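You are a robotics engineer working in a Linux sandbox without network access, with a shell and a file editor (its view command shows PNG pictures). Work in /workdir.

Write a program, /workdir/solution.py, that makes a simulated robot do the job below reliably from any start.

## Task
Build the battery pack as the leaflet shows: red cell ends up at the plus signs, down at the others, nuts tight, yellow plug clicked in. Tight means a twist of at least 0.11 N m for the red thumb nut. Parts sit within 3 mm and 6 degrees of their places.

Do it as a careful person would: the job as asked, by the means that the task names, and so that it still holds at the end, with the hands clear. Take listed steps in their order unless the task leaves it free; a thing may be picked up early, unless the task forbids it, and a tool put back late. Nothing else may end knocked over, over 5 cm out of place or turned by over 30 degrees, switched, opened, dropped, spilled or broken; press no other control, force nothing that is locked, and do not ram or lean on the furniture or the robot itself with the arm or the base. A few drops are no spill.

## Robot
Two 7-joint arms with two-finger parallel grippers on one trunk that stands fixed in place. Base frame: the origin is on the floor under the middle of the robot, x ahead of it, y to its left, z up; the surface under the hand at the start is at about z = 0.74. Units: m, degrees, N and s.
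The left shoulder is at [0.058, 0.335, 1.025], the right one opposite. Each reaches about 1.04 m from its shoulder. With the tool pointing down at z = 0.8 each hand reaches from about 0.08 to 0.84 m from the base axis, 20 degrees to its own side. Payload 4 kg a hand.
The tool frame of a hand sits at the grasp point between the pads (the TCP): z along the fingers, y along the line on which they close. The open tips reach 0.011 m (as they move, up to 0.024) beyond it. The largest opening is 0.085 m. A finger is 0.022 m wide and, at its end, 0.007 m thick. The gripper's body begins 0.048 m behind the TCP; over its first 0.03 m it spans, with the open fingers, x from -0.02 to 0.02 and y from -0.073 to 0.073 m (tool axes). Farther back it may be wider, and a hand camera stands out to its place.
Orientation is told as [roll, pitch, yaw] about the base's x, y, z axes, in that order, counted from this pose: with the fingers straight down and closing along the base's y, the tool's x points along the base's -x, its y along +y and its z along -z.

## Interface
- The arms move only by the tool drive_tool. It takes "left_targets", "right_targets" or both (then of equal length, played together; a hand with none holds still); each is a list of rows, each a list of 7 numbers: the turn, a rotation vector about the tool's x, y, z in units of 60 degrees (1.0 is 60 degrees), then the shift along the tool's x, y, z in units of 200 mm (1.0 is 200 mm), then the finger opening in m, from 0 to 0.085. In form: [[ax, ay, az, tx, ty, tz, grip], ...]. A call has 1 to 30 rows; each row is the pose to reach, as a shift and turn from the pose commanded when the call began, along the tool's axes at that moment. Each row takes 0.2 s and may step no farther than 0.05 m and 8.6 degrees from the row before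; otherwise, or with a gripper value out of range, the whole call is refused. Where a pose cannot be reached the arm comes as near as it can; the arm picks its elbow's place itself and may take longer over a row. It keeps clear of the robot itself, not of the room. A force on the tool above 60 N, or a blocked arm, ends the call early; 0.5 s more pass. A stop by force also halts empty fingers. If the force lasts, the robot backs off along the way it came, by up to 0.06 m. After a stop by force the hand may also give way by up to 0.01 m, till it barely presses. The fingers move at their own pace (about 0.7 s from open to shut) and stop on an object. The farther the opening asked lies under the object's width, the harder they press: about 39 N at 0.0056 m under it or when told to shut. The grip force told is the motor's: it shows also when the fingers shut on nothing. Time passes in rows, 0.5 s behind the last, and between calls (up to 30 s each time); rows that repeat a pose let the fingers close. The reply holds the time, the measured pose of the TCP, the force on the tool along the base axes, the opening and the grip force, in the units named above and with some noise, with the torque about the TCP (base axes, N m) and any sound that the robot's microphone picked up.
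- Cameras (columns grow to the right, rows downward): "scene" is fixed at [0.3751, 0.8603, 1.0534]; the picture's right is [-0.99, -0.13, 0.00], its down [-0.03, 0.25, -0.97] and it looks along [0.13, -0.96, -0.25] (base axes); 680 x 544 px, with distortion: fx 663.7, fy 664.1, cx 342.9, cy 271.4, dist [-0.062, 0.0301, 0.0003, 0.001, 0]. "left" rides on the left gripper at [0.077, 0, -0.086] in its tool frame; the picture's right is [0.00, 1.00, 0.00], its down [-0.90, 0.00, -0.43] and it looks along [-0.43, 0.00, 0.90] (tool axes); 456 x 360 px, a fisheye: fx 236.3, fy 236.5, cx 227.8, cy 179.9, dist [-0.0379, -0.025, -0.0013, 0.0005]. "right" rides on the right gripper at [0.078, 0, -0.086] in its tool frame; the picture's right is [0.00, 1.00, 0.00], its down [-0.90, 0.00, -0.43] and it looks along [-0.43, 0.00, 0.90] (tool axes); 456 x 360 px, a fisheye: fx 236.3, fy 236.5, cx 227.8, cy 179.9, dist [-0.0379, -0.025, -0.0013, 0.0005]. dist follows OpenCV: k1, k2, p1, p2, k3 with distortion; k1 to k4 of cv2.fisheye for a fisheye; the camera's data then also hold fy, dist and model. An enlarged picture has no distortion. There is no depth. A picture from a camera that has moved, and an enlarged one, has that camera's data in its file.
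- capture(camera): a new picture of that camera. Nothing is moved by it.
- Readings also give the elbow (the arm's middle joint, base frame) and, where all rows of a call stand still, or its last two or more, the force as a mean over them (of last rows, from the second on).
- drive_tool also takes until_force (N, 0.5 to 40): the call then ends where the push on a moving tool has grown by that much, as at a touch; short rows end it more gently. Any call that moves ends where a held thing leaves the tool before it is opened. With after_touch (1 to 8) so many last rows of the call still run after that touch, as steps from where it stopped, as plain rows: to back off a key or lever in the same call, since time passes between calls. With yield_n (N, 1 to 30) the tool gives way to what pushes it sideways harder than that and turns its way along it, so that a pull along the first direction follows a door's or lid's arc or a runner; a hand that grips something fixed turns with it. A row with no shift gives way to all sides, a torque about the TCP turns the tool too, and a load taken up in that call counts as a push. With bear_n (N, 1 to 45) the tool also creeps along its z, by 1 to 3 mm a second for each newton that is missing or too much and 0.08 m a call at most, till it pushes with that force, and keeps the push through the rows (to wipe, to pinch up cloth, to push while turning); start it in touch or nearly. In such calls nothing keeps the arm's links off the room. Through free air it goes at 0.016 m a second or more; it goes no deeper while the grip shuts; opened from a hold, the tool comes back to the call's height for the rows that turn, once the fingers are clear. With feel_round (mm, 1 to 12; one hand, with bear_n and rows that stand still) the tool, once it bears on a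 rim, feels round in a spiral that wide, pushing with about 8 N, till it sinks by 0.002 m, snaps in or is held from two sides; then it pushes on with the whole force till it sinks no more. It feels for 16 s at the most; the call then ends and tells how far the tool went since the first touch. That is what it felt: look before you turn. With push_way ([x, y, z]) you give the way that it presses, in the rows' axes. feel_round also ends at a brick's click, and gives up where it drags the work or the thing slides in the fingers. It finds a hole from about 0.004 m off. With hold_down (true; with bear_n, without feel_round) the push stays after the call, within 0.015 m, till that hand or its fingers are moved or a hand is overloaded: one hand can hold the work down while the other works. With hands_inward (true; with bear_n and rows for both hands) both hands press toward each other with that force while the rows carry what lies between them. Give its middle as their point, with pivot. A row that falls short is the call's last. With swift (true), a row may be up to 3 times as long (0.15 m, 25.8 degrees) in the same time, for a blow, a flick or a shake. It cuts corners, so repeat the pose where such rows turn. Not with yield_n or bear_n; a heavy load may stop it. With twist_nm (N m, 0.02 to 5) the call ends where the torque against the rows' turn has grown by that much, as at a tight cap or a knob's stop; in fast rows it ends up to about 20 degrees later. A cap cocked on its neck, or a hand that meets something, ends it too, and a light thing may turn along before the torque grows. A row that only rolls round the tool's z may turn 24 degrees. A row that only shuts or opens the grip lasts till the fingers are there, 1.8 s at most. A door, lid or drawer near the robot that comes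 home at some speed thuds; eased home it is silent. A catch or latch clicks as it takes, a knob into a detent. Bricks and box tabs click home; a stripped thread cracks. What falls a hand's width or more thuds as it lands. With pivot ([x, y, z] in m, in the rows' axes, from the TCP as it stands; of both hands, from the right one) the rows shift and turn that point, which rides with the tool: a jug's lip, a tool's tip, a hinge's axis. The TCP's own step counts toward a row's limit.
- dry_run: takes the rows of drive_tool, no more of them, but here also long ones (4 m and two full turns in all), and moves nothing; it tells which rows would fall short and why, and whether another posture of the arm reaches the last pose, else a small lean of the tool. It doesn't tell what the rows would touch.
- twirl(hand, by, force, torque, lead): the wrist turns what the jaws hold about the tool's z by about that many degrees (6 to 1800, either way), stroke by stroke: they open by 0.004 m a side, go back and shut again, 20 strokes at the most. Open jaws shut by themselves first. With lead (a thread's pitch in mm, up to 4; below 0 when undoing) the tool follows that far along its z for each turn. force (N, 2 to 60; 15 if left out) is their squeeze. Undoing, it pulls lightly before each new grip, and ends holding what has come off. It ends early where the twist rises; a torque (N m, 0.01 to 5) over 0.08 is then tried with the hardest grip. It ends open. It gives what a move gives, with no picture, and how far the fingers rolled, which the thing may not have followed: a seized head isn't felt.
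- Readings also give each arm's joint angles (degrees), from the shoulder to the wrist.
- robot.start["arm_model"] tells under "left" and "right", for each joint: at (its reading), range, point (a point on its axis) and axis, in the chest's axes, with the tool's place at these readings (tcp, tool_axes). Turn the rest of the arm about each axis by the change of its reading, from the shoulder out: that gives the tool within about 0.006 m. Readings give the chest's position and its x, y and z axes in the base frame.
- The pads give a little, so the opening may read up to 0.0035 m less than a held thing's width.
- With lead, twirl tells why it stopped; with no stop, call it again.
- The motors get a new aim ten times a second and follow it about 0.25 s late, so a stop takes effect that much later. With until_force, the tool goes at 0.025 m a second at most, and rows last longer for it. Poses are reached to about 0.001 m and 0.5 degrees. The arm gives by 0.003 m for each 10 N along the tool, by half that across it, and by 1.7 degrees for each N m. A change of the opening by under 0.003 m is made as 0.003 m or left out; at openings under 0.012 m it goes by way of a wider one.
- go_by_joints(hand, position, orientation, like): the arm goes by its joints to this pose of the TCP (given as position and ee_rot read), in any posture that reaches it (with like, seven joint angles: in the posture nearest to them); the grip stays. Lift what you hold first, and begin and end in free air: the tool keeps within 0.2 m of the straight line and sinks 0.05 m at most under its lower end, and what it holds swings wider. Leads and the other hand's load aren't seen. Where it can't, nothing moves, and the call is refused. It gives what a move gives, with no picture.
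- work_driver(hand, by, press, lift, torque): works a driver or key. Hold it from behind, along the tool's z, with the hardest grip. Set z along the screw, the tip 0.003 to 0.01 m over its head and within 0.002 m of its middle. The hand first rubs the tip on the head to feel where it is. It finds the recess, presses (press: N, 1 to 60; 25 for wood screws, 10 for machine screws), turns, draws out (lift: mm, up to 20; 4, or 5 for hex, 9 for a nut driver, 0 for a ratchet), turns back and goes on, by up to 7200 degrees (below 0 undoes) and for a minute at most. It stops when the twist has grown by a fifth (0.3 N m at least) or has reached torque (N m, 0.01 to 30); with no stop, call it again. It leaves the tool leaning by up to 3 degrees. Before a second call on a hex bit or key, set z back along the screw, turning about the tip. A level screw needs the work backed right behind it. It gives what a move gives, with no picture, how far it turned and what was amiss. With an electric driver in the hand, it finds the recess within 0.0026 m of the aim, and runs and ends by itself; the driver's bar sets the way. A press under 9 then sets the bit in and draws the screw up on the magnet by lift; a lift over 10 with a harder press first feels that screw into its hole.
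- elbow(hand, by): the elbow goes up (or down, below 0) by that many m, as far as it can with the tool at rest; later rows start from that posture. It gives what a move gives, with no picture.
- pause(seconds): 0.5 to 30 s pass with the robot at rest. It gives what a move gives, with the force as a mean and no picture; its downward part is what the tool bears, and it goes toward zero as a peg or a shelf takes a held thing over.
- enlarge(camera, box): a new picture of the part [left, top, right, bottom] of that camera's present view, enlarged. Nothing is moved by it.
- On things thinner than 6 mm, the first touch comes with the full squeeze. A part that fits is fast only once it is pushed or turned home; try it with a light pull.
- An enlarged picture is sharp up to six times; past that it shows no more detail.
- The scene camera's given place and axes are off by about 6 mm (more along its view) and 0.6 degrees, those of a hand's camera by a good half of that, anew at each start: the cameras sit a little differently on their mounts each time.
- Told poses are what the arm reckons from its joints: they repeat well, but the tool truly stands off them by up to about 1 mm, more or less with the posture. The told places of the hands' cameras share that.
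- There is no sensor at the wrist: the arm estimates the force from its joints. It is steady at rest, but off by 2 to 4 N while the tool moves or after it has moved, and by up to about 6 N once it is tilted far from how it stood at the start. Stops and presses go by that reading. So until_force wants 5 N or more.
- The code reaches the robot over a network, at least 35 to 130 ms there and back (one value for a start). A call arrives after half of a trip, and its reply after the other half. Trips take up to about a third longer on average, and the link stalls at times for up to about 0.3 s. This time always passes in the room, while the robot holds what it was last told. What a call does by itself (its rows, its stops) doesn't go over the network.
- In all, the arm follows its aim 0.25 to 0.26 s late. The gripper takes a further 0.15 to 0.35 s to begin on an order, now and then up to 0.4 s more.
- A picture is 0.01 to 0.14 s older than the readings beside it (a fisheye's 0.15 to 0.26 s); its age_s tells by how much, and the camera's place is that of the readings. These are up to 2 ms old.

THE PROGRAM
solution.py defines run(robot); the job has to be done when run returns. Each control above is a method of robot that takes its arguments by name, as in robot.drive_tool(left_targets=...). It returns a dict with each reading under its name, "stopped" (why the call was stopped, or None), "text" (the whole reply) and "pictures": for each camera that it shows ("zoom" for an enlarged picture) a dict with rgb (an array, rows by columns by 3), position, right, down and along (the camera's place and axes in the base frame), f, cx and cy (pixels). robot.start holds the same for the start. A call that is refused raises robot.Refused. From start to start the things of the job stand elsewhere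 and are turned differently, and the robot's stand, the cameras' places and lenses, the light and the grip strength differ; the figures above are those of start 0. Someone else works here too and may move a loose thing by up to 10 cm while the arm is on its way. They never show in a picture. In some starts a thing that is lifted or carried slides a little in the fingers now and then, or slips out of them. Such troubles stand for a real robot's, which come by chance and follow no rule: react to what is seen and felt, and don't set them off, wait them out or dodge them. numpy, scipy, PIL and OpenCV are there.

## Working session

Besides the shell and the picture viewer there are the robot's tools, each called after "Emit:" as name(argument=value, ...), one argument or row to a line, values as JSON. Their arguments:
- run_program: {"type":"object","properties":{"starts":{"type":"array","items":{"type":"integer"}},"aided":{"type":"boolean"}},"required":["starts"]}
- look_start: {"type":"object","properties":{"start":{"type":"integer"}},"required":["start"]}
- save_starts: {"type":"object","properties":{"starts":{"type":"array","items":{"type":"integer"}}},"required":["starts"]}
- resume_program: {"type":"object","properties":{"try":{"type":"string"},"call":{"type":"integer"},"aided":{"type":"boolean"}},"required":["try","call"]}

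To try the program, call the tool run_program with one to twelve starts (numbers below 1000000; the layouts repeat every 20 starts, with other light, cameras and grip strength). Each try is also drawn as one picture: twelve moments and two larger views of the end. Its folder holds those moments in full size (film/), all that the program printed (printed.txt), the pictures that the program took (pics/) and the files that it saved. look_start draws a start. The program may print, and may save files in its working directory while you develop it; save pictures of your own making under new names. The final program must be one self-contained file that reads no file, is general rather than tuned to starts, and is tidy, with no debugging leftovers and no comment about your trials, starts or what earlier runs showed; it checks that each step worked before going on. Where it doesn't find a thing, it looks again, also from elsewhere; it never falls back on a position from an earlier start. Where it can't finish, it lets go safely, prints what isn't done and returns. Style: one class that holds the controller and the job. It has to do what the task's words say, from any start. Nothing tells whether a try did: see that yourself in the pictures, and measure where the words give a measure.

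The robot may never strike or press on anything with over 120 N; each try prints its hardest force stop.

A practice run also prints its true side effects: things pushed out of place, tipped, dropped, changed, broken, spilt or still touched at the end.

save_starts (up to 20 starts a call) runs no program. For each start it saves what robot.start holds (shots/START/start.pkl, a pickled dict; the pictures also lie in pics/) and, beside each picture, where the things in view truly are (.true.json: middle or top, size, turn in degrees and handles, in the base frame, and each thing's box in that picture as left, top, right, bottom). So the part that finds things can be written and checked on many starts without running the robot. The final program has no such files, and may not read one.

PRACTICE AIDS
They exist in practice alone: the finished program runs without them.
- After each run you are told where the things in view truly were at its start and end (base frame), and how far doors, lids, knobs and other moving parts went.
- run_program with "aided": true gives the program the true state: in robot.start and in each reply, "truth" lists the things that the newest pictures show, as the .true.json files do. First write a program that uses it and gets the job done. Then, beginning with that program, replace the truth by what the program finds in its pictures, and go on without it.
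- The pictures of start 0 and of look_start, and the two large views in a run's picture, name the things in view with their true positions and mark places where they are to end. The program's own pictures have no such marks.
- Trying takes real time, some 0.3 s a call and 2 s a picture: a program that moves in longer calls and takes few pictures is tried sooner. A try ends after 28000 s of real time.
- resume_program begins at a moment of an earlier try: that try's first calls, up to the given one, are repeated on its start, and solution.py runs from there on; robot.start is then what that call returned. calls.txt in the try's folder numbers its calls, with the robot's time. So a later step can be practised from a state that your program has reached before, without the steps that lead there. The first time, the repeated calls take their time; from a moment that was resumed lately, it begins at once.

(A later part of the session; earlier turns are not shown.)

```bash
cd /workdir && sed -n 1,480p dev/p2_job.py
```

```text
class PackBuilder:
    """Drives the two arms and builds the pack. A step that doesn't work raises RuntimeError."""

    def __init__(self, robot):
        self.robot, self.readings = robot, robot.start
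        self.opening = dict.fromkeys(SIDES, WIDEST)
        self.aim = {hand: self.tool(hand) for hand in SIDES}
        self.held = dict.fromkeys(SIDES)
        self.cameras = {hand: SimpleNamespace(lens=robot.start["pictures"][hand], correction=np.eye(4), gains=1,
                                              mount=inverse(self.tool(hand)) @ told_pose(robot.start["pictures"][hand]))
                        for hand in SIDES}
        self.holder = pose((0.55, 0, BENCH_HEIGHT), turn(-90 * Z))
        self.leaflet = np.zeros((0, 3))
        self.pack = HOLDER_POINTS
        self.plus, self.fitted, self.bumps, self.misses = [], [], [], []
        self.spilled, self.wound = set(), set(SIDES)
        self.located = self.over_seat = self.entered = self.snapped = False
        self.variation = 0

    # Moving the arms.

    def call(self, control, **arguments):
        reply = getattr(self.robot, control)(**arguments)
        self.readings = {**self.readings, **reply}
        self.snapped |= any(row.startswith("heard") and ("snap" in row or "click" in row)
                            for row in reply["text"].splitlines())
        return reply

    def tool(self, hand):
        axes = Rotation.from_euler("xyz", self.readings[hand + "_ee_rot"], degrees=True).as_matrix()
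        return pose(self.readings[hand + "_position"], axes @ DOWN)

    def height(self, frame):
        return (frame[2, 3] - self.holder[2, 3]) / MM

    def drive(self, hand, path, pressing=False, **options):
        """Runs the tool through the poses and tells whether it was stopped at a touch.

        Rows count from the commanded pose, which is reckoned along as the aim. The readings correct
        that reckoning in free air, but not while the tool may be pressing on something.
        """
        for first in range(0, len(path), 30):
            targets = path[first:first + 30]
            steps = [inverse(self.aim[hand]) @ target for target in targets]
            rows = [np.r_[rotation_of(step[:3, :3]) / 60, step[:3, 3] / 0.2, self.opening[hand] * MM].tolist()
                    for step in steps]
            reply = self.call("drive_tool", **{hand + "_targets": rows}, **options)
            stopped, limited, tool = reply["stopped"], "out of reach" in reply["text"], self.tool(hand)
            distance, angle = gap(targets[-1], tool)
            trust = 1 if stopped or limited else 0 if pressing else 1 if distance > 1.5 or angle > 0.9 else 0.25
            self.aim[hand] = between(targets[-1], tool, trust)
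            if stopped and "held thing" in stopped:
                self.call("pause", seconds=0.5)
            fell_short = limited and (distance > 10 or angle > 5)
            if fell_short or self.readings[hand + "_joint angles"][5] < 0:
                self.wound.add(hand)
            self.check_hold(hand)
            if fell_short:
                raise RuntimeError(f"the {hand} arm is at its limit")
            if stopped and not options:
                raise RuntimeError(f"the {hand} arm was {stopped}")
            if stopped:
                return True
        return False

    def move(self, hand, target, step=25, rest=0, **options):
        return self.drive(hand, line(self.aim[hand], target, step) + [target] * rest, **options)

    def bear(self, hand, force, rows=15, **options):
        """Pushes straight down. The push stays on afterwards."""
        self.drive(hand, [self.aim[hand]] * rows, bear_n=force, push_way=(-self.aim[hand][2, :3]).tolist(), **options)
        self.aim[hand] = raised(self.tool(hand), -GIVE * self.readings[hand + "_contact_force"][2])

    def lift(self, hand, millimetres, rest=0):
        """Goes straight up from where the tool is, however hard it was pressing."""
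        tool = self.tool(hand)
        target = within_reach(hand, raised(tool, millimetres), FULL_REACH)
        self.drive(hand, [tool] + line(tool, target, 10) + [target] * rest)
        if gap(self.tool(hand), target)[0] > 4:
            self.move(hand, target, rest=rest)

    def settle(self, hand, target):
        for allowed in (0.8, 0.8, 2):
            self.move(hand, target, rest=1)
            distance, angle = gap(self.tool(hand), target)
            if distance < allowed and angle < allowed / 2:
                return
        raise RuntimeError(f"the {hand} hand doesn't reach its place")

    def route(self, hand, target, level):
        """A path to a target on which hand and part cross the bench at a level or above it.

        Large moves and turns are made well in front of the leaflet, and in the lane if a part is held.
        """
        def aloft(tool):
            low = (apply(tool, bulk)[:, 2].min() - self.holder[2, 3]) / MM
            tool = raised(tool, max(level - low, 0))
            while stretch(hand, tool) < LEAST_REACH:
                tool = raised(tool, 5)
            return within_reach(hand, tool, FULL_REACH)

        def withdrawn(tool):
            across = (inverse(self.holder) @ tool)[1, 3]
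            depth = across - PARTS[held.kind].lane * MM if held else max(across, tool[0, 3] - 0.56, 0)
            return pose(tool[:3, 3] - depth * self.holder[:3, 1], tool[:3, :3])

        held, here, bulk = self.held[hand], self.aim[hand], hand_corners(self.opening[hand])
        step = 22 if held else 40
        if held:
            bulk = np.vstack([bulk, apply(inverse(held.grasp), block(*PARTS[held.kind].extent))])
        if gap(here, self.aim[OTHER[hand]])[0] < 95:
            here = here @ placed(z=-60)
        roll = SIDES[hand] * self.readings[hand + "_joint angles"][6]
        winding = (twist_and_swing(target, middle_twist(hand, target))[0]
                   - twist_and_swing(here, middle_twist(hand, here) - roll)[0])
        out, back = [aloft(here)], [aloft(target)]
        if abs(winding) > 20 or np.linalg.norm((target - here)[:2, 3]) > 70 * MM:
            out, back = out + [withdrawn(out[0])], [withdrawn(back[0])] + back
        stops, points = out + back, [self.aim[hand], here, out[0]]
        for start, end in zip(stops, stops[1:]):
            points += map(aloft, line(start, end, step, winding if start is out[-1] else 0, 7.4))
        legs = [(start, end) for start, end in zip(points, points[1:] + [target]) if max(gap(start, end)) > 0.1]
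        return [tool for start, end in legs for tool in line(start, end, step + 6)]

    def travel(self, hand, target):
        """Goes over everything on the bench. A part is carried gently, and no higher than it has to be."""
        def free(tool):
            return min(clearance(fixtures, tool, held.width),
                       distances(fixtures, tool @ inverse(held.grasp), PARTS[held.kind].extent).min()) > 7

        held, start, fixtures = self.held[hand], self.aim[hand], self.fixtures()
        for level in LEVELS if held else LEVELS[-1:]:
            path = self.route(hand, target, level)
            if held and all(free(tool) for tool, following in zip([start] + path, path)
                            if np.linalg.norm((following - start)[:2, 3]) > MM):
                break
        self.drive(hand, path + [target] * 3)

    def park(self, hand):
        place = PARKING * [1, SIDES[hand], 1]
        if np.linalg.norm(self.tool(hand)[:3, 3] - place) > 20 * MM:
            self.travel(hand, pose(place, tool_axes(PARKED_TWIST * SIDES[hand])))

    def unwind(self):
        """Parks each arm whose joints may be wound up, and gives it a posture that leaves them room."""
        while self.wound:
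            hand = min(self.wound)
            self.attempt(self.park, hand)
            self.wound.remove(hand)
            with suppress(self.robot.Refused):
                self.call("go_by_joints", hand=hand, position=(PARKING * [1, SIDES[hand], 1]).tolist(),
                          orientation=[0, 0, PARKED_TWIST * SIDES[hand]], like=PARKED_JOINTS)
                self.aim[hand] = self.tool(hand)

    def make_room_for(self, hand):
        self.park(OTHER[hand])

    def set_fingers(self, hand, opening):
        self.opening[hand] = opening
        self.drive(hand, [self.aim[hand]], pressing=True)

    def take_hold(self, kind, choice):
        hand = choice.hand
        self.set_fingers(hand, 0)
        if not -4 < self.readings[hand + "_opening"] / MM - choice.width < max(2.5, choice.width / 9):
            self.misses.append(choice.grasp)
            self.set_fingers(hand, choice.width + PLAY)
            self.move(hand, self.aim[hand] @ placed(z=-40))
            raise RuntimeError(f"the {hand} hand missed the {kind}")
        self.held[hand] = SimpleNamespace(kind=kind, width=choice.width, grasp=choice.grasp, chances=1)

    def check_hold(self, hand):
        held = self.held[hand]
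        if held and self.readings[hand + "_opening"] / MM < held.width - 6:
            self.held[hand] = None
            self.spilled.add(held.kind)
            raise RuntimeError(f"the {held.kind} slipped out of the {hand} hand")

    def let_go(self, hand):
        width, self.held[hand] = self.held[hand].width, None
        self.set_fingers(hand, width + PLAY)

    def held_part(self, hand):
        return self.tool(hand) @ inverse(self.held[hand].grasp)

    # Choosing poses.

    def fixtures(self):
        return np.vstack([apply(self.holder, self.pack), apply(self.holder, WALL_POINTS), self.leaflet, *self.bumps])

    def strain(self, hand, tool, opening, obstacles):
        """How awkward a tool pose is; infinite where it is out of reach or the hand would hit something."""
        reach = stretch(hand, tool)
        if not LEAST_REACH < reach <= FULL_REACH:
            return np.inf
        (bend, roll), room = wrist_angles(hand, tool), clearance(obstacles, tool, opening)
        if bend > 108 or room < -1:
            return np.inf
        return (4 * max(6 - room, 0) + max(reach - EASY_REACH, 0) / MM
                + 0.1 * max(roll - 100, 0) + 2 * max(roll - 150, 0))

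    def best_grasp(self, hand, options, part, obstacles, later=None):
        """The easiest of the grasps of a part, or None. later(grasp, width) is the cost of what follows.

        A grasp that has missed is less welcome.
        """
        best, least = None, np.inf
        for grasp, width, cost in sorted(options, key=lambda option: option[2]):
            if cost < least:
                cost += self.strain(hand, part @ grasp, width + PLAY, obstacles)
                cost += 40 * sum(max(gap(grasp, miss)) < 5 for miss in self.misses)
            if cost < least and later:
                cost += later(grasp, width)
            if cost < least:
                best, least = SimpleNamespace(hand=hand, grasp=grasp, width=width, cost=cost), cost
        return best

    def placing(self, hand, kind, seat, grasp, width):
        """The cost of setting a part on its seat with a grasp, and the easier way round to do it."""
        options, fixtures = [], self.fixtures()
        for yaw in (0, 180):
            option = turned_about(seat, seat[:3, 3], yaw * Z)
            tools = [raised(self.holder @ option @ grasp, above) for above in (0, PARTS[kind].stroke + 4)]
            options.append((sum(self.strain(hand, tool, width + PLAY, fixtures) for tool in tools), option))
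        return min(options, key=lambda option: option[0])

    def vantage(self, hand, point, twist, height, slant=STEEP):
        """A free tool pose, as near the twist as can be, whose camera looks down on a point."""
        best, fixtures = (np.inf, None), self.fixtures()
        for shift, extra in product((0, 60 * Y, -60 * Y, -70 * X, 120 * Y, -120 * Y), (0, 45, -45, 90, -90, 180)):
            axes = tool_axes(twist + extra)
            eye = point + MM * (height * (Z + slant * axes[:, 0]) + shift)
            tool = within_reach(hand, pose(eye - axes @ self.cameras[hand].mount[:3, 3], axes), about=point)
            cost = 0.1 * (abs(extra) + np.linalg.norm(shift))
            if cost < best[0]:
                best = min(best, (cost + self.strain(hand, tool, WIDEST + 20, fixtures), tool), key=lambda o: o[0])
        if best[1] is None:
            raise RuntimeError(f"the {hand} camera can't be brought over its aim")
        return best[1]

    # Seeing.

    def view(self, hand, picture):
        camera = self.cameras[hand]
        smooth = cv2.GaussianBlur((picture["rgb"] * camera.gains).astype(np.float32), (0, 0), 0.7)
        view = {**picture, "pose": told_pose(picture) @ camera.correction, "smooth": smooth}
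        hands = [(self.tool(side), self.readings[side + "_opening"] / MM) for side in SIDES]
        return {**view, "fingers": finger_mask(view, hands)}

    def capture(self, hand):
        return self.view(hand, self.call("capture", camera=hand)["pictures"][hand])

    def zoom(self, hand, points, margin=10):
        """An enlarged picture of the points."""
        camera = self.cameras[hand]
        pixels = project({**camera.lens, "pose": self.tool(hand) @ camera.mount @ camera.correction}, points)
        size = np.array(camera.lens["rgb"].shape[1::-1])
        low, high = np.clip(pixels.min(0), 0, size), np.clip(pixels.max(0), 0, size)
        half = int(np.clip((high - low).max() / 2 + margin, 38, size.min() / 2))
        middle = np.clip((low + high) / 2, half, size - half).astype(int)
        box = np.r_[middle - half, middle + half].tolist()
        return self.view(hand, self.call("enlarge", camera=hand, box=box)["pictures"]["zoom"])

    def close_ups(self, hand, kind, part):
        """Enlarged pictures of a part: one, or one for each half of a long part."""
        (start, end), width, heights = PARTS[kind].extent
        spans = [(start, 0), (0, end)] if end - start > 100 else [(start, end)]
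        return [self.zoom(hand, apply(part, block(span, width, heights))) for span in spans]

    def plan_view(self, view, height, hidden_by=()):
        """A wide picture laid on a level over the bench, and where it shows that level."""
        level = raised(self.holder, height)
        pixels = project(view, apply(level, PLAN))
        seen = ((pixels[..., 1] > 1) & (pixels[..., 1] < FINGER_ROW)
                & (np.linalg.norm(pixels - [view["cx"], view["cy"]], axis=2) < IMAGE_RADIUS)).astype(np.uint8)
        eye = apply(inverse(level), view["pose"][:3, 3])
        for points in hidden_by:
            points = apply(inverse(level), points)
            points = points[points[:, 2] < 0.9 * eye[2]]
            shadow = eye + (points - eye) * (eye[2] / (eye[2] - points[:, 2:]))
            corners = np.round((shadow - PLAN[0, 0])[:, :2] / MM / PLAN_STEP).astype(np.int32)
            cv2.fillConvexPoly(seen, cv2.convexHull(corners), 0)
        return sample(view["smooth"], pixels), seen > 0

    def bench_view(self, view, height, hidden_by=None):
        """A plan view without the leaflet, and without the pack or the given pieces of it."""
        pieces = [self.pack[self.pack[:, 2] > 7 * MM]] if hidden_by is None else hidden_by
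        rgb, seen = self.plan_view(view, height, [self.leaflet] + [apply(self.holder, piece) for piece in pieces])
        return rgb, ~grown(~seen, 3)

    def spot(self, view, kind):
        """Rough poses of what may be loose parts of a kind in a wide picture.

        One that has fallen may lie on the pack, and show larger or smaller than usual.
        """
        spec, hidden_by, leeway = PARTS[kind], None, (1, 1)
        if kind in self.spilled and kind != "frame":
            hidden_by = [apply(seat, block(*spec.extent)) for name, seat in self.fitted if name == kind]
            hidden_by, leeway = hidden_by + [SOCKET_SHAPE[0][0]], (0.2, 3)
        rgb, seen = self.bench_view(view, spec.seen_at, hidden_by)
        if kind == "frame":
            place, score = match_frame(rgb, seen & WORK_AREA)
            return [self.holder @ place] if score > 0.1 else []
        guesses, red = [], (likeness(rgb, "red") > 0.5) & seen
        for points, own in blobs((likeness(rgb, spec.colour) > 0.5) & seen):
            area, middle, yaw = len(points) * PLAN_STEP ** 2, points.mean(0), long_way(points)
            if leeway[0] * spec.area[0] < area < leeway[1] * spec.area[1] and WORK_AREA[own].mean() > 0.4:
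                red_end = PLAN[red & grown(own, 9)][:, :2] / MM
                if kind == "cell" and len(red_end):
                    yaw = np.degrees(np.arctan2(*(red_end.mean(0) - middle)[::-1]))
                guesses.append(placed(*middle, spec.lies_at, yaw) @ placed(x=-spec.middle))
        return [self.holder @ guess for guess in sorted(guesses, key=lambda guess: np.linalg.norm(guess[:2, 3]))]

    def clutter(self, view, kind=None, part=None):
        """Points on the tops of the coloured things in a wide picture, apart from one part."""
        rgb, seen = self.bench_view(view, 11)
        found = [self.fixtures()]
        for colour, top in CLUTTER_HEIGHTS.items():
            for points, _ in blobs((likeness(rgb, colour) > 0.5) & seen):
                points = apply(self.holder, MM * np.c_[points, np.full(len(points), top)])
                if part is not None and (colour != "wood" or len(points) * PLAN_STEP ** 2 < 700):
                    points = points[beside(points, kind, part) > 6]
                found.append(points[::2])
        return np.vstack(found)

    def fit_loose(self, views, kind, guess, doubts=(0,), level=False):
        """The pose near a guess of a part that lies still, and the share of its outline that fits."""
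        spec = PARTS[kind]
        slack = LEVEL_SLACK if level else (6, 6, spec.rise, 3, 3, 3)
        ground = pose(apply(guess, spec.middle * MM * X), turn(heading(guess) * Z))
        starts = (ground @ placed(yaw=doubt) @ placed(x, y, 0, yaw) @ inverse(ground) @ guess
                  for (x, y, yaw), doubt in product(NUDGES, doubts))
        best = best_fit(views, spec.shape, starts, slack)
        for shift in spec.repeats:
            best = max(best, fit(views, spec.shape, best[0] @ placed(shift), slack), key=QUALITY)
        return best

    def fit_fallen(self, views, kind, guess):
        """Like fit_loose, for a part that may lie any way up and on top of other things.

        Each view gives a start. One outline doesn't tell which way a part leans, so either way is tried.
        """
        spec, best = PARTS[kind], (guess, 0)
        centre = apply(guess, spec.centre)
        for roll in (0, 90, -90, 180) if spec.long else ():
            lying = at_rest(kind, turned_about(guess, centre, roll * guess[:3, 0]), self.holder[2, 3])
            for across in range(-20, 21, 4):
                start = pose(across * MM * guess[:3, 1]) @ lying
                best = max(best, fit(views, spec.shape, start, LEVEL_SLACK, reaches=(9, 9, 6, 4, 3)), key=QUALITY)
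        if best[1] > FAIR_FIT:
            best = max(best, self.fit_loose(views, kind, best[0], level=True), key=QUALITY)
        if best[1] > SURE_FIT:
            return best
        sight = views[0]["pose"][:3, 3] - centre
        places = [centre + MM * (1.6 * np.array([x, y, 0]) + rise * sight / sight[2])
                  for (x, y, yaw), rise in product(NUDGES, (0, 25, 55)) if not yaw]
        for view, stance in product(views, (np.zeros(3), *spec.stances)):
            yaws = range(0, 360, 45) if kind in ("nut", "plug") else (0, 180)
            starts = (pose(place, guess[:3, :3] @ turn(yaw * Z) @ turn(stance)) @ pose(-spec.centre)
                      for place, yaw in product(places, yaws))
            start, _ = best_fit([view], spec.shape, starts, (6, 6, 10, 3, 3, 3), reaches=(30, 20, 12, 6, 4, 3))
            lean = np.degrees(np.cross(start[:3, :3] @ turn(-stance) @ Z, Z))
            for share in (0, 1, 2):
                result = fit(views, spec.shape, turned_about(start, apply(start, spec.centre), share * lean), [6] * 6)
                best = max(best, result, key=QUALITY)
        part, quality = best
        if spec.face is not None and abs(tilt(kind, part) - 90) > 45:
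            flipped = turned_about(part, apply(part, spec.centre), 180 * part[:3, 0])
            flipped, _ = fit(views, spec.shape, flipped, (6, 6, 6, 1, 1, 1))
            upright, inverted = sorted((part, flipped), key=lambda part: tilt(kind, part))
            part = upright if shows_face(views, kind, upright) else inverted
        lying = at_rest(kind, part, self.holder[2, 3])
        if abs(apply(lying, spec.centre) - apply(part, spec.centre))[2] < 3.5 * MM and gap(lying, part)[1] < 25:
            part, _ = fit(views, spec.shape, lying, LEVEL_SLACK)
        return part, quality

    def measure_held(self, hand):
        """Finds how the held part sits in the fingers; it may have slid or swung between them."""
        held, tool = self.held[hand], self.tool(hand)
        expected, pads = self.held_part(hand), apply(tool, 15 * MM * Z)
        starts = (raised(turned_about(expected, pads, swing * tool[:3, 1]), -slide)
                  for swing, slide in product((0, 12, -12, 30, -30), (0, 4, 8, -4, 13)))
        part, quality = best_fit(self.close_ups(hand, held.kind, expected), PARTS[held.kind].shape, starts,
                                 (3, 1, 3, 0.7, 5, 0.7), tool[:3, :3])
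        if quality < PARTS[held.kind].least_fit:
            raise RuntimeError(f"the {held.kind} can't be made out in the {hand} hand")
        held.grasp = inverse(part) @ tool
        return part

    # Getting to know the bench.

    def balance_colours(self, hand):
        """Makes the bench round the holder a plain grey, and returns the picture that this was judged by."""
        view = self.capture(hand)
        rgb, seen = self.plan_view(view, 0)
        near = (np.abs(PLAN[..., 0]) < 300 * MM) & (np.abs(PLAN[..., 1]) < 120 * MM)
        self.cameras[hand].gains *= BENCH_BRIGHTNESS / np.median(rgb[seen & near], axis=0)
        return self.view(hand, view)

    def find_holder(self):
        self.make_room_for("right")
        for x, y, lean in ((0.46, -0.03, 15), (0.52, -0.2, 20), (0.46, 0.14, 20), (0.38, -0.03, 0)):
            self.travel("right", pose((x, y, 1.03), tool_axes(0, -lean)))
            rgb, seen = self.plan_view(self.capture("right"), 12)
            place, score = match_holder(rgb, seen & (apply(self.holder, PLAN)[..., 0] < 0.84))
            if score > HOLDER_SCORE:
                self.holder = self.holder @ place
                return
        raise RuntimeError("the holder wasn't found")

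    def study_front(self):
        """Reads the signs and finds the leaflet. Tells for each pocket whether it has a plus sign."""
        for side, back, height in ((0, 55, 240), (50, 70, 270), (-50, 40, 220)):
            place = apply(self.holder, MM * np.array([side, -back, height]))
            self.travel("right", within_reach("right", pose(place, tool_axes(heading(self.holder) + 90, -27))))
            view = self.balance_colours("right")
            rgb, seen = self.plan_view(view, 12)
            place, score = match_holder(rgb, seen & (np.linalg.norm(PLAN, axis=2) < 180 * MM))
            if score < HOLDER_SCORE:
                continue
            self.holder = self.holder @ place
            leaflet, score = match_leaflet({name: self.plan_view(view, z) for name, z in DRAWING_HEIGHTS.items()})
            face = self.zoom("right", apply(self.holder, block((-85, 85), (-18, -18), (5, 25))))
            signs = [project(face, apply(self.holder, block((x - 7, x + 7), (-18, -18), (5, 25), 1))) for x in POCKETS]
            reds = np.array([likeness(sample(face["smooth"], sign[None]), "red").mean() for sign in signs])
            plus = reds > 0.01 + reds.max() / 4
            if score > LEAFLET_SCORE and plus.sum() == 3:
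                self.leaflet = apply(self.holder @ leaflet, LEAFLET_POINTS)
                return plus
        raise RuntimeError("the signs or the leaflet weren't made out")

    def contacts(self, view, leeway):
        """The contacts that are in plain sight: their places on the holder and their pixels.

        All show about equally far from where they are expected, and by leeway millimetres at most.
        Those that are partly hidden help to tell which is which.
        """
        warmth, patches, matches = view["smooth"][..., 0] - view["smooth"][..., 2], [], []
        count, labels = cv2.connectedComponents((likeness(view["smooth"], "copper") > 0.5).astype(np.uint8))
        for patch in (labels == label for label in range(1, count) if np.sum(labels == label) > 100):
            rows, columns = np.nonzero(cv2.dilate(patch.astype(np.uint8), np.ones((7, 7))))
            weights = np.clip((warmth[rows, columns] / np.median(warmth[patch]) - 0.15) / 0.7, 0, 1)
            patches.append((np.average(np.c_[columns, rows], 0, weights), weights.sum()))
        for x, (pixel, size) in product(POCKETS, patches):
            rim = ring(x, CONTACT_HEIGHT, CONTACT_RADIUS)
            sight = (inverse(self.holder) @ view["pose"])[:3, 3] - rim.mean(0)
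            expected = project(view, apply(self.holder, rim)).astype(np.float32)
            area = cv2.contourArea(expected)
            miss = (pixel - expected.mean(0)) * CONTACT_RADIUS / np.sqrt(area / np.pi)
            if size < 3 * area and np.linalg.norm(miss) < leeway:
                plain = 0.8 < size / area < 1 + leeway / 70 and sight[2] > 0.89 * np.linalg.norm(sight)
                matches.append(SimpleNamespace(miss=miss, place=rim.mean(0), pixel=pixel, plain=plain))
        groups = ([match for match in matches if np.linalg.norm(match.miss - miss) < 8]
                  for miss in sorted((match.miss for match in matches), key=np.linalg.norm))
        return [(match.place, match.pixel) for match in max(groups, key=len, default=[]) if match.plain]

    def calibrate(self, hand):
        """Finds the camera's true place on the hand, and the holder's on the bench, from views all round it."""
        def errors(change):
            correction, place = pose(MM * change[:3], turn(change[3:6])), holder @ placed(*change[6:])
            misses = [(project({**view, "pose": told_pose(view) @ correction}, apply(place, point)) - pixel)
                      / view["f"] * 800 for view, point, pixel in sightings]
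            return np.r_[np.ravel(misses), change[:3] / 4, change[3:6] / 0.4, (place[2, 3] - BENCH_HEIGHT) / MM / 2]

        self.make_room_for(hand)
        holder, sightings, change = self.holder, [], np.zeros(10)
        camera = self.cameras[hand]
        for twist, along, across, height, lean in CALIBRATION_VIEWS:
            point = apply(self.holder, MM * np.array([along, across, CONTACT_HEIGHT]))
            tool = self.vantage(hand, point, heading(self.holder) + 90 + twist * SIDES[hand], height)
            self.travel(hand, turned_about(tool, point, -lean * Y) if tool[2, 2] < -0.99 else tool)
            if not sightings:
                self.balance_colours(hand)
            leeway = 12 if change.any() else 28
            view = self.zoom(hand, apply(self.holder, block((-72, 72), (-8, 8), (10, 10))), leeway)
            sightings += [(view, point, pixel) for point, pixel in self.contacts(view, leeway)]
            if len(sightings) > 3:
                change = least_squares(errors, change, loss="soft_l1").x
```

```bash
cd /workdir && sed -n 481,1000p dev/p2_job.py
```

```text
                camera.correction = pose(MM * change[:3], turn(change[3:6]))
                self.holder = holder @ placed(*change[6:])
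        if len(sightings) < 16 or np.median(np.abs(errors(change))) > 1.5:
            raise RuntimeError(f"the {hand} camera couldn't be calibrated")

    def locate(self, hand, features):
        """Measures anew where the holder is, by its studs or its socket. It can shift a little in its nest."""
        self.make_room_for(hand)
        for aside in (-38, -45, -55) if self.held[hand] else (0, -20, -35):
            views = []
            for cloud, _, _ in features:
                top = apply(self.holder, [cloud[:, 0].mean(), aside * MM, max(cloud[:, 2].max(), 70 * MM)])
                self.travel(hand, self.vantage(hand, top, 90 * SIDES[hand], 170, slant=0))
                views.append(self.zoom(hand, apply(self.holder, cloud)))
            slack = (2, 2, 0.01, 0.01, 0.01, 1 if len(features) > 1 else 0.01)
            holder, quality = fit(views, features, self.holder, slack, reaches=(20, 12, 6, 4, 3))
            if quality > FAIR_FIT:
                self.holder, self.located = holder, True
                return
        raise RuntimeError("the holder couldn't be measured")

    # Fetching parts.

    def search(self, kind):
        """Looks round the bench and yields each loose part of a kind, with the things round it.

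        After a fall it begins at the holder, where the part would be in the way.
        """
        tried = []
        for hand in sorted(SIDES, key=lambda hand: hand != PARTS[kind].side):
            for x, y in sorted(SURVEY_SPOTS[hand], key=lambda spot: kind in self.spilled and abs(spot[0])):
                point = apply(self.holder, MM * np.array([x + 45 * self.variation, y - 30 * abs(self.variation), 0]))
                self.make_room_for(hand)
                self.travel(hand, self.vantage(hand, point, 90 * SIDES[hand], 370))
                for guess in self.spot(self.capture(hand), kind):
                    if all(gap(guess, other)[0] > 15 for other in tried):
                        tried.append(guess)
                        found = self.examine(hand, kind, guess)
                        if found:
                            yield found

    def examine(self, hand, kind, guess):
        """Measures a part from close above, if need be from two places. It may have been moved since it was spotted.

        A small one that has fallen is first looked at aslant, because a cell on end hardly shows from above.
        """
        def look(slant):
            twist = heading(guess) % 180 - 90 if slant == BROADSIDE else 90 * SIDES[hand] + 20 * self.variation
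            self.travel(hand, self.vantage(hand, guess[:3, 3], twist, 290 if spec.long else 210, slant))
            return self.capture(hand)

        spec, quality = PARTS[kind], 0
        fallen, enough = kind in self.spilled and not spec.long, spec.least_fit + spec.proof
        self.opening[hand] = WIDEST
        for _ in range(2):
            wide = look(ASLANT if fallen else STEEP)
            part = min(self.spot(wide, kind), key=lambda part: gap(part, guess)[0], default=None)
            if part is None or gap(part, guess)[0] > 130:
                return None
            moved, guess = gap(part, guess)[0] > 25, part
            if not moved:
                break
        corners = apply(guess, block(*spec.extent))
        if not fallen:
            views = [self.zoom(hand, corners)]
            part, quality = self.fit_loose(views, kind, guess, spec.doubts)
        if quality < max(GOOD_FIT, enough) or tilt(kind, part) > SLIGHT_TILT or not shows_face(views, kind, part):
            views = [self.zoom(hand, corners, 35)]
            other = look(STEEP if fallen else BROADSIDE if spec.long else ASLANT)
            wide = other if fallen else wide
            part, quality = self.fit_fallen(views + [self.zoom(hand, corners, 45)], kind, guess)
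        centre = apply(inverse(self.holder) @ part, spec.centre)
        if quality < enough or not 0 < centre[2] < 0.1 or np.linalg.norm(self.pack - centre, axis=1).min() < 4 * MM:
            return None
        return SimpleNamespace(kind=kind, part=levelled(kind, part), obstacles=self.clutter(wide, kind, part))

    def pick(self, found, choice):
        """Takes a part up, after a last look from just above it unless the pack is in the way of that."""
        hand, kind, upright = choice.hand, found.kind, tilt(found.kind, found.part) <= SLIGHT_TILT
        self.make_room_for(hand)
        self.opening[hand] = choice.width + PLAY
        self.travel(hand, within_reach(hand, raised(found.part @ choice.grasp, 50), FULL_REACH))
        part, quality = self.fit_loose(self.close_ups(hand, kind, found.part), kind, found.part, level=not upright)
        if quality < PARTS[kind].least_fit or gap(part, found.part)[0] > 6:
            if beside(apply(self.holder, self.pack), kind, found.part).min() > 20:
                raise RuntimeError(f"the {kind} is no longer where it was")
            part = found.part
        self.close_on(kind, levelled(kind, part) if upright else part, choice)
        self.lift(hand, 25)

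    def close_on(self, kind, part, choice):
        """Comes down over a part and grips it. What the fingers meet on the way is kept clear of from then on."""
        hand, target = choice.hand, part @ choice.grasp
        over = within_reach(hand, raised(target, 20), FULL_REACH + 2 * MM)
        if not self.move(hand, over, step=5, until_force=10):
            self.settle(hand, over)
            self.move(hand, target, step=4, until_force=10)
        if gap(self.tool(hand), target)[0] > 3:
            outside, tip = self.opening[hand] / 2 + 4, fingertip(self.opening[hand])
            self.bumps.append(apply(self.tool(hand), block((-7, 7), (-outside, outside), (tip, tip))))
            raise RuntimeError(f"the {hand} hand met something on its way to the {kind}")
        self.take_hold(kind, choice)

    def fetch(self, hand, kind, later=None, stance=np.eye(4)):
        """Takes up a part in its grip for assembly, after righting it or moving it to a better spot if need be."""
        def direct(part, obstacles):
            grips = GRIPS[kind][:1] if tilt(kind, part) <= SLIGHT_TILT else []
            return self.best_grasp(hand, grasps(grips, stance), part, obstacles, later)

        for _ in range(5):
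            self.unwind()
            for found in self.search(kind):
                choice = direct(found.part, found.obstacles)
                if choice:
                    return self.pick(found, choice)
                if self.relay(found, direct):
                    break
            else:
                break
        self.bumps = []
        raise RuntimeError(f"no {kind} was found that can be picked up")

    def relay(self, found, direct):
        """Moves a part to a free spot in front of the holder, as far upright as it can be turned on the way."""
        def awry(hand, grasp, width):
            if needs_both_hands(kind, grasp):
                return 45 + self.strain(hand, self.offering(hand, kind, grasp) @ grasp, width, self.leaflet)
            return righted(kind, grasp, width)[0]

        def later(spot, obstacles):
            next_choice = direct(levelled(kind, spot), obstacles)
            return next_choice.cost if next_choice else np.inf

        kind, part = found.kind, found.part
        options = list(chain(pinches(kind, part), grasps(GRIPS[kind] if tilt(kind, part) <= SLIGHT_TILT else [])))
        choices = [self.best_grasp(hand, options, part, found.obstacles, partial(awry, hand)) for hand in SIDES]
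        for first in sorted(filter(None, choices), key=lambda choice: choice.cost):
            last = self.second_grasp(kind, first) if needs_both_hands(kind, first.grasp) else first
            spot = self.free_spot(last.hand, kind, last, later, part) if last else None
            if spot is not None:
                self.pick(found, first)
                self.held[first.hand].chances = 0
                if last is not first:
                    self.hand_over(self.offering(first.hand, kind, first.grasp), last)
                self.put_down(last.hand, spot)
                return True
        return False

    def offering(self, hand, kind, grasp):
        """Where a hand holds a long part out with its top towards the other hand."""
        spec, side = PARTS[kind], SIDES[hand]
        twist = 90 - 90 * side - np.degrees(np.arctan2(grasp[2, 1], -grasp[2, 0]))
        axes = turn(-50 * side * Y) @ tool_axes(twist) @ grasp[:3, :3].T
        return self.holder @ placed(0, spec.lane, 135) @ pose(axes=axes) @ pose(-spec.centre)

    def second_grasp(self, kind, first):
        """The grasp by which the other hand takes over a long part that is held out to it, or None."""
        def later(grasp, width):
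            return righted(kind, grasp, width)[0] + 60 * (1 + (meeting @ grasp)[2, 2])

        meeting = self.offering(first.hand, kind, first.grasp)
        giver = np.vstack([block(*box, 6) for box in hand_boxes(first.width + PLAY)[:-2]])
        obstacles = np.vstack([self.fixtures(), apply(self.holder, LOOSE_THINGS), apply(meeting @ first.grasp, giver),
                               apply(meeting, block(*PARTS[kind].extent, 6))])
        return self.best_grasp(OTHER[first.hand], grasps([TURNING_GRIP]), meeting, obstacles, later)

    def free_spot(self, hand, kind, hold, later=None, part=None):
        """Where in front of the holder a part can be put down with a hold, or None.

        later(spot, obstacles) is the cost of what follows if it is upright there, and part is where
        it lies now. If it isn't upright yet, the hand is left room to lean along the lane.
        """
        self.make_room_for(hand)
        self.travel(hand, self.vantage(hand, apply(self.holder, (0, LANE * MM, 0)), 0, 330))
        view = self.capture(hand)
        rgb, seen = self.bench_view(view, 5)
        unsafe = apply(raised(self.holder, 10), PLAN[::3, ::3][(~seen | (rgb.mean(2) < 70))[::3, ::3]])
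        unsafe = unsafe if part is None else unsafe[beside(unsafe, kind, part) > 10]
        obstacles, rest = self.clutter(view, kind, part), righted(kind, hold.grasp, hold.width)[1]
        best, blocked, upright = (np.inf, None), np.vstack([obstacles, unsafe]), tilt(kind, rest) <= SLIGHT_TILT
        for x, y in sorted(FREE_SPOTS, key=lambda spot: np.hypot(*spot)):
            for yaw in (0, 180, 90, 270) if upright else (0, 180):
                spot = self.holder @ placed(x, y, 0, yaw) @ rest
                if beside(blocked, kind, spot).min() > (9 if PARTS[kind].long else 20):
                    cost = self.strain(hand, spot @ hold.grasp, hold.width + PLAY, obstacles)
                    if later and upright and cost < best[0]:
                        cost += later(spot, obstacles)
                    if cost < best[0]:
                        best = cost, spot
            if best[0] < 12:
                break
        return best[1]

    def put_down(self, hand, spot):
        held = self.held[hand]
        self.travel(hand, within_reach(hand, raised(spot @ held.grasp, 25), FULL_REACH))
        self.move(hand, spot @ held.grasp, step=3, rest=1, pressing=True, until_force=12)
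        self.let_go(hand)
        self.spilled.add(held.kind)
        self.lift(hand, 40)

    def set_aside(self, hand):
        held = self.held[hand]
        spot = self.free_spot(hand, held.kind, held)
        if spot is None:
            raise RuntimeError(f"there is no room to put the {held.kind} down")
        self.put_down(hand, spot)

    def fetch_upright(self, kind, seat):
        """The left hand picks a part up and offers it to the right, which takes the end that is to be on top."""
        def later(grasp, width):
            return self.placing("right", kind, seat, grasp, width)[0]

        stance = REVERSED if seat[2, 0] < 0 else np.eye(4)
        options = list(grasps([TAKING_GRIPS[kind]], stance @ inverse(UPRIGHT)))
        obstacles, offers = np.vstack([self.fixtures(), apply(self.holder, LOOSE_THINGS)]), []
        for height in (65, 80, 100, 135):
            meeting = self.holder @ placed(0, LANE, height) @ pose(axes=turn(-45 * Y)) @ stance
            taking = self.best_grasp("right", options, meeting, obstacles, later)
            offers += [(taking.cost + 0.3 * height, meeting, taking)] if taking else []
        if not offers:
            raise RuntimeError(f"the {kind}'s place is out of reach")
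        _, meeting, taking = min(offers, key=lambda offer: offer[0])
        if not self.held["left"]:
            self.fetch("left", kind, stance=stance)
        self.hand_over(meeting, taking)

    def hand_over(self, meeting, taking):
        """One hand holds a part out at the meeting place, and the other takes it."""
        taker, giver = taking.hand, OTHER[taking.hand]
        held = self.held[giver]
        self.park(taker)
        self.travel(giver, meeting @ held.grasp)
        part = self.measure_held(giver)
        self.opening[taker] = taking.width + 18
        self.travel(taker, part @ taking.grasp @ placed(z=-70))
        self.move(taker, part @ taking.grasp @ placed(z=-35), rest=3)
        starts = (raised(part, rise) for rise in (0, 3, -3, -7))
        part, quality = best_fit(self.close_ups(taker, held.kind, part), PARTS[held.kind].shape, starts, [2] * 6)
        self.check_hold(giver)
        if quality < PARTS[held.kind].least_fit:
            raise RuntimeError(f"the {taker} hand doesn't see the offered {held.kind}")
        target = part @ taking.grasp
        self.settle(taker, target @ placed(z=-22))
        if self.move(taker, target, step=4, until_force=10):
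            raise RuntimeError(f"the {taker} hand met something on its way to the offered {held.kind}")
        self.check_hold(giver)
        self.take_hold(held.kind, taking)
        self.held[taker].chances = held.chances
        self.let_go(giver)
        self.park(giver)

    # Assembling.

    def fitter(self, kind, seat):
        """The hand that sets a part. A nut is turned by the left hand where that reaches it well."""
        top = self.holder @ seat @ next(grasps(GRIPS["nut"]))[0]
        by_left = kind == "nut" and stretch("left", top) < max(stretch("right", top), EASY_REACH)
        return "left" if by_left else "right"

    def line_up(self, hand, kind, seat):
        """Measures the held part in front of its seat, and brings it to just above the seat's rim."""
        held, spec = self.held[hand], PARTS[kind]
        if kind == "nut":
            goal = raised(self.holder @ seat, spec.thread)
            goal = turned_about(goal, goal[:3, 3], (120 * SIDES[hand] - twist_and_swing(goal @ held.grasp, 0)[0]) * Z)
            goal = within_reach(hand, goal @ held.grasp, FULL_REACH, goal[:3, 3]) @ inverse(held.grasp)
        else:
            goal = self.holder @ self.placing(hand, kind, seat, held.grasp, held.width)[1]
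        hovering = raised(goal, spec.stroke + 14)
        in_lane, close_by = (pose(y * MM * self.holder[:3, 1]) @ hovering for y in (spec.lane, -42))
        self.make_room_for(hand)
        if kind not in TAKING_GRIPS:
            carried = raised(in_lane, LEVELS[0] - self.height(in_lane))
            self.travel(hand, within_reach(hand, carried @ held.grasp, FULL_REACH))
        self.travel(hand, within_reach(hand, in_lane @ held.grasp, FULL_REACH))
        self.measure_held(hand)
        target = goal @ held.grasp
        if clearance(self.fixtures(), target, held.width + PLAY) < -4:
            raise RuntimeError(f"the {kind} sits askew in the {hand} hand")
        self.over_seat, self.located = True, False
        self.move(hand, close_by @ held.grasp, step=15)
        over = within_reach(hand, hovering @ held.grasp, FULL_REACH)
        path = line(self.aim[hand], over, 5) + line(over, raised(target, spec.dip + 9), 5)
        if self.drive(hand, path, until_force=12):
            raise RuntimeError(f"something is in the way of the {kind}")
        self.settle(hand, raised(target, spec.dip + 7))
        return goal

    def shortfall(self, hand, goal):
        """By how many millimetres the held part is above a goal, at its higher end."""
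        corners = block(*PARTS[self.held[hand].kind].extent)
        return (apply(self.held_part(hand), corners) - apply(goal, corners))[:, 2].max() / MM

    def enter(self, hand, goal):
        """Dips the held part past the rim of its seat, too lightly to jam it, till it finds the way in.

        A long part is looked at each time, because it swings in the fingers if one end is held back.
        With the others the hand feels round as a last resort.
        """
        held, spec = self.held[hand], PARTS[self.held[hand].kind]
        self.snapped = False
        for x, y in DIPS:
            high, low = (placed(x, y, spec.dip + above) @ goal @ held.grasp for above in (7, 0))
            self.drive(hand, [high] * 3 + line(high, low, 1.5) + [low] * 2, pressing=True)
            if spec.long:
                self.measure_held(hand)
            if self.shortfall(hand, goal) < spec.dip + spec.lag:
                return placed(x / 2, y / 2) @ goal
        if not spec.long:
            self.bear(hand, 10, rows=2, feel_round=3)
        if self.shortfall(hand, goal) > spec.dip + spec.lag:
            self.lift(hand, spec.stroke - spec.dip + 10)
            raise RuntimeError(f"the {held.kind} doesn't find its way into its seat")
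        return pose(np.r_[self.held_part(hand)[:2, 3], goal[2, 3]], goal[:3, :3])

    def push_home(self, hand, goal):
        """Lowers the held part to its goal, and pushes where it sticks. The plug has to click."""
        held = self.held[hand]
        self.entered = True
        self.move(hand, raised(goal @ held.grasp, -3), step=3, pressing=True, until_force=10)
        for force in PARTS[held.kind].pushes:
            if self.shortfall(hand, goal) > 2.8 or (held.kind == "plug" and not self.snapped):
                self.bear(hand, force)

    def tighten(self, hand):
        """Takes the nut anew by its middle if it has shifted in the fingers, and screws it down."""
        nut, tool = self.held_part(hand), self.tool(hand)
        centred = nut[:3, 3] + next(grasps(GRIPS["nut"]))[0][2, 3] * Z
        centred = within_reach(hand, pose(centred, tool_axes(twist_and_swing(tool, 0)[0])), FULL_REACH, nut[:3, 3])
        distance, angle = gap(tool, centred)
        if distance > 1.5 or angle > 2:
            self.let_go(hand)
            self.settle(hand, centred)
        self.held[hand] = None
        for _ in range(5):
            stopped = self.call("twirl", hand=hand, by=1800, lead=THREAD_PITCH, torque=TIGHTENING_TORQUE)["stopped"]
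            tight = "torque asked for" in (stopped or "")
            if tight:
                break
        self.aim[hand] = self.tool(hand)
        self.set_fingers(hand, 30)
        if not tight:
            raise RuntimeError("the nut doesn't get tight")

    def find_at_seat(self, views, kind, seat):
        """The pose of a part in or over its seat, and whether it sits right; None if no such part shows.

        Sideways there is more leeway, because the holder can shift a little in its nest.
        """
        spec, goal = PARTS[kind], self.holder @ seat
        starts = (raised(goal, above) for above in np.arange(0, spec.stroke + spec.thread + 3, 4))
        part, quality = best_fit(views, spec.shows, starts, (1, 1, 3, 1.5, 1.5, 2), reaches=(16, 8, 4, 3))
        if quality < (GOOD_FIT if kind in ("frame", "nut") else FAIR_FIT) or part[2, 3] < goal[2, 3] - 4 * MM:
            return None, False
        points = np.vstack([points for points, _, facing in spec.shows if facing is None or goal[2, :3] @ facing > 0])
        return part, np.all(np.abs(apply(part, points) - apply(goal, points)) < MM * np.array([5, 5, 3.2]))

    def look_over_seat(self, hand, kind, seat):
        """Like find_at_seat, with views from above and from the front."""
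        views, above = [], apply(self.holder, [seat[0, 3], 0, max(seat[2, 3], 60 * MM)])
        self.make_room_for(hand)
        for twist, slant in ((90, STEEP), (0, 0.4)):
            self.travel(hand, self.vantage(hand, above, twist * SIDES[hand], 180, slant))
            views += self.close_ups(hand, kind, self.holder @ seat)
        return self.find_at_seat(views, kind, seat)

    def retake(self, hand, kind, seat):
        """Grips a part that was left at its seat, if there is one. Gives its goal if it is past the rim.

        Otherwise it is lifted off, or threaded anew if it hangs cocked on the studs. A part that has
        been pushed in is never pulled out, lest the pack come along.
        """
        spec, (part, _) = PARTS[kind], self.look_over_seat(hand, kind, seat)
        if part is None:
            return None
        goal = raised(self.holder @ seat, spec.thread)
        rise = self.height(part) - self.height(goal)
        standing = pose(part[:3, 3], goal[:3, :3])
        grip, stance = (TAKING_GRIPS[kind], inverse(pose(axes=seat[:3, :3]))) if kind in TAKING_GRIPS else (
            GRIPS[kind][0], np.eye(4))
        choice = self.best_grasp(hand, grasps([grip], stance), standing, self.fixtures())
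        if choice is None:
            raise RuntimeError(f"the {kind} can't be gripped where it is")
        self.opening[hand] = choice.width + PLAY
        self.travel(hand, within_reach(hand, raised(standing @ choice.grasp, 45), FULL_REACH))
        self.close_on(kind, standing, choice)
        if self.entered and spec.long and rise > spec.dip / 2:
            return self.enter(hand, goal)
        if self.entered or rise < spec.dip + spec.lag:
            return raised(standing, -max(rise, 0))
        self.lift(hand, spec.stroke + 10)
        return None

    def install(self, kind, seat):
        """Brings a part to its seat, fastens it and looks whether it sits right."""
        hand, goal = self.fitter(kind, seat), None
        if self.over_seat and not self.held[hand]:
            goal = self.retake(hand, kind, seat)
        if goal is None:
            self.over_seat = self.entered = False
            self.unwind()
            if not self.located:
                own_features = {"plug": SOCKET_SHAPE, "nut": [STUD_SHAPE[int(seat[0, 3] > 0)]]}
                self.locate(hand, own_features.get(kind, STUD_SHAPE))
            if not self.held[hand] and kind in TAKING_GRIPS:
                self.fetch_upright(kind, seat)
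            elif not self.held[hand] and kind == "nut":
                self.fetch(hand, kind)
            elif not self.held[hand]:
                self.fetch(hand, kind, lambda grasp, width: self.placing(hand, kind, seat, grasp, width)[0])
            goal = self.enter(hand, self.line_up(hand, kind, seat))
        self.push_home(hand, goal)
        if kind == "nut":
            self.tighten(hand)
        else:
            self.let_go(hand)
        self.lift(hand, 45, rest=3)
        views = self.close_ups(hand, kind, self.holder @ seat)
        if not (self.find_at_seat(views, kind, seat)[1] or self.look_over_seat(hand, kind, seat)[1]):
            raise RuntimeError(f"the {kind} isn't seen in its seat")

    def recover(self, giving_up=False):
        """After a mishap: a hold that has had its chances is given up, so that the part is taken anew."""
        if all(self.held.values()):
            self.let_go("left")
        for hand, held in self.held.items():
            if held and self.entered:
                self.let_go(hand)
        self.unwind()
        for hand, held in self.held.items():
            if held:
                held.chances -= 1
                if held.chances < 0 or giving_up:
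                    self.over_seat = False
                    self.set_aside(hand)

    def attempt(self, action, *arguments):
        """Runs an action and tells whether it worked."""
        try:
            action(*arguments)
        except (RuntimeError, self.robot.Refused) as trouble:
            print(f"Trouble: {trouble}.")
            return False
        return True

    def complete(self, kind, seat):
        self.over_seat, self.entered, self.bumps, self.misses = False, False, [], []
        for variation in VARIATIONS:
            self.variation = variation
            if self.attempt(self.install, kind, seat):
                self.fitted.append((kind, seat))
                points = apply(seat, block(*PARTS[kind].extent, 6))
                # Hands come from above, so the room under a part is taken too.
                self.pack = np.vstack([self.pack, points, points[::2] * (1, 1, 0.6)])
                return True
            self.attempt(self.recover)
        return False

    def prepare(self):
        """Finds the holder, reads its signs and calibrates the cameras."""
        self.unwind()
        self.find_holder()
        self.plus = self.study_front()
        self.calibrate("right")
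        holder = self.holder
        self.calibrate("left")
        self.holder = holder
        self.locate("right", STUD_SHAPE)

    def steps(self):
        """The leaflet's steps: each part with its seat in the holder's frame."""
        red_up, red_down = placed(z=CONTACT_HEIGHT + 21) @ UPRIGHT, placed(z=CONTACT_HEIGHT + 21.8) @ UPRIGHT @ REVERSED
        return ([("cell", placed(x) @ red_up) for x, plus in zip(POCKETS, self.plus) if plus]
                + [("cell", placed(x) @ red_down) for x, plus in zip(POCKETS, self.plus) if not plus]
                + [("frame", placed(z=FRAME_SEAT))]
                + [("link", placed(x, 0, LINK_SEAT)) for x in POCKETS.reshape(3, 2).mean(1)]
                + [("cover", placed(z=COVER_SEAT))]
                + [("nut", placed(x, 0, NUT_SEAT)) for x in STUDS]
                + [("plug", placed(SOCKET, 0, SOCKET_TOP) @ UPRIGHT)])

    def build(self):
        if self.attempt(self.prepare) or self.attempt(self.prepare):
            steps = self.steps()
            while steps and self.complete(*steps[0]):
                del steps[0]
            print("Not fitted: " + ", ".join(kind for kind, _ in steps) + "." if steps else "The pack is built.")
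        else:
            print("Nothing is fitted: the holder couldn't be measured.")
        self.attempt(self.recover, True)
        for hand in SIDES:
            self.attempt(self.park, hand)


def run(robot):
    PackBuilder(robot).build()
```

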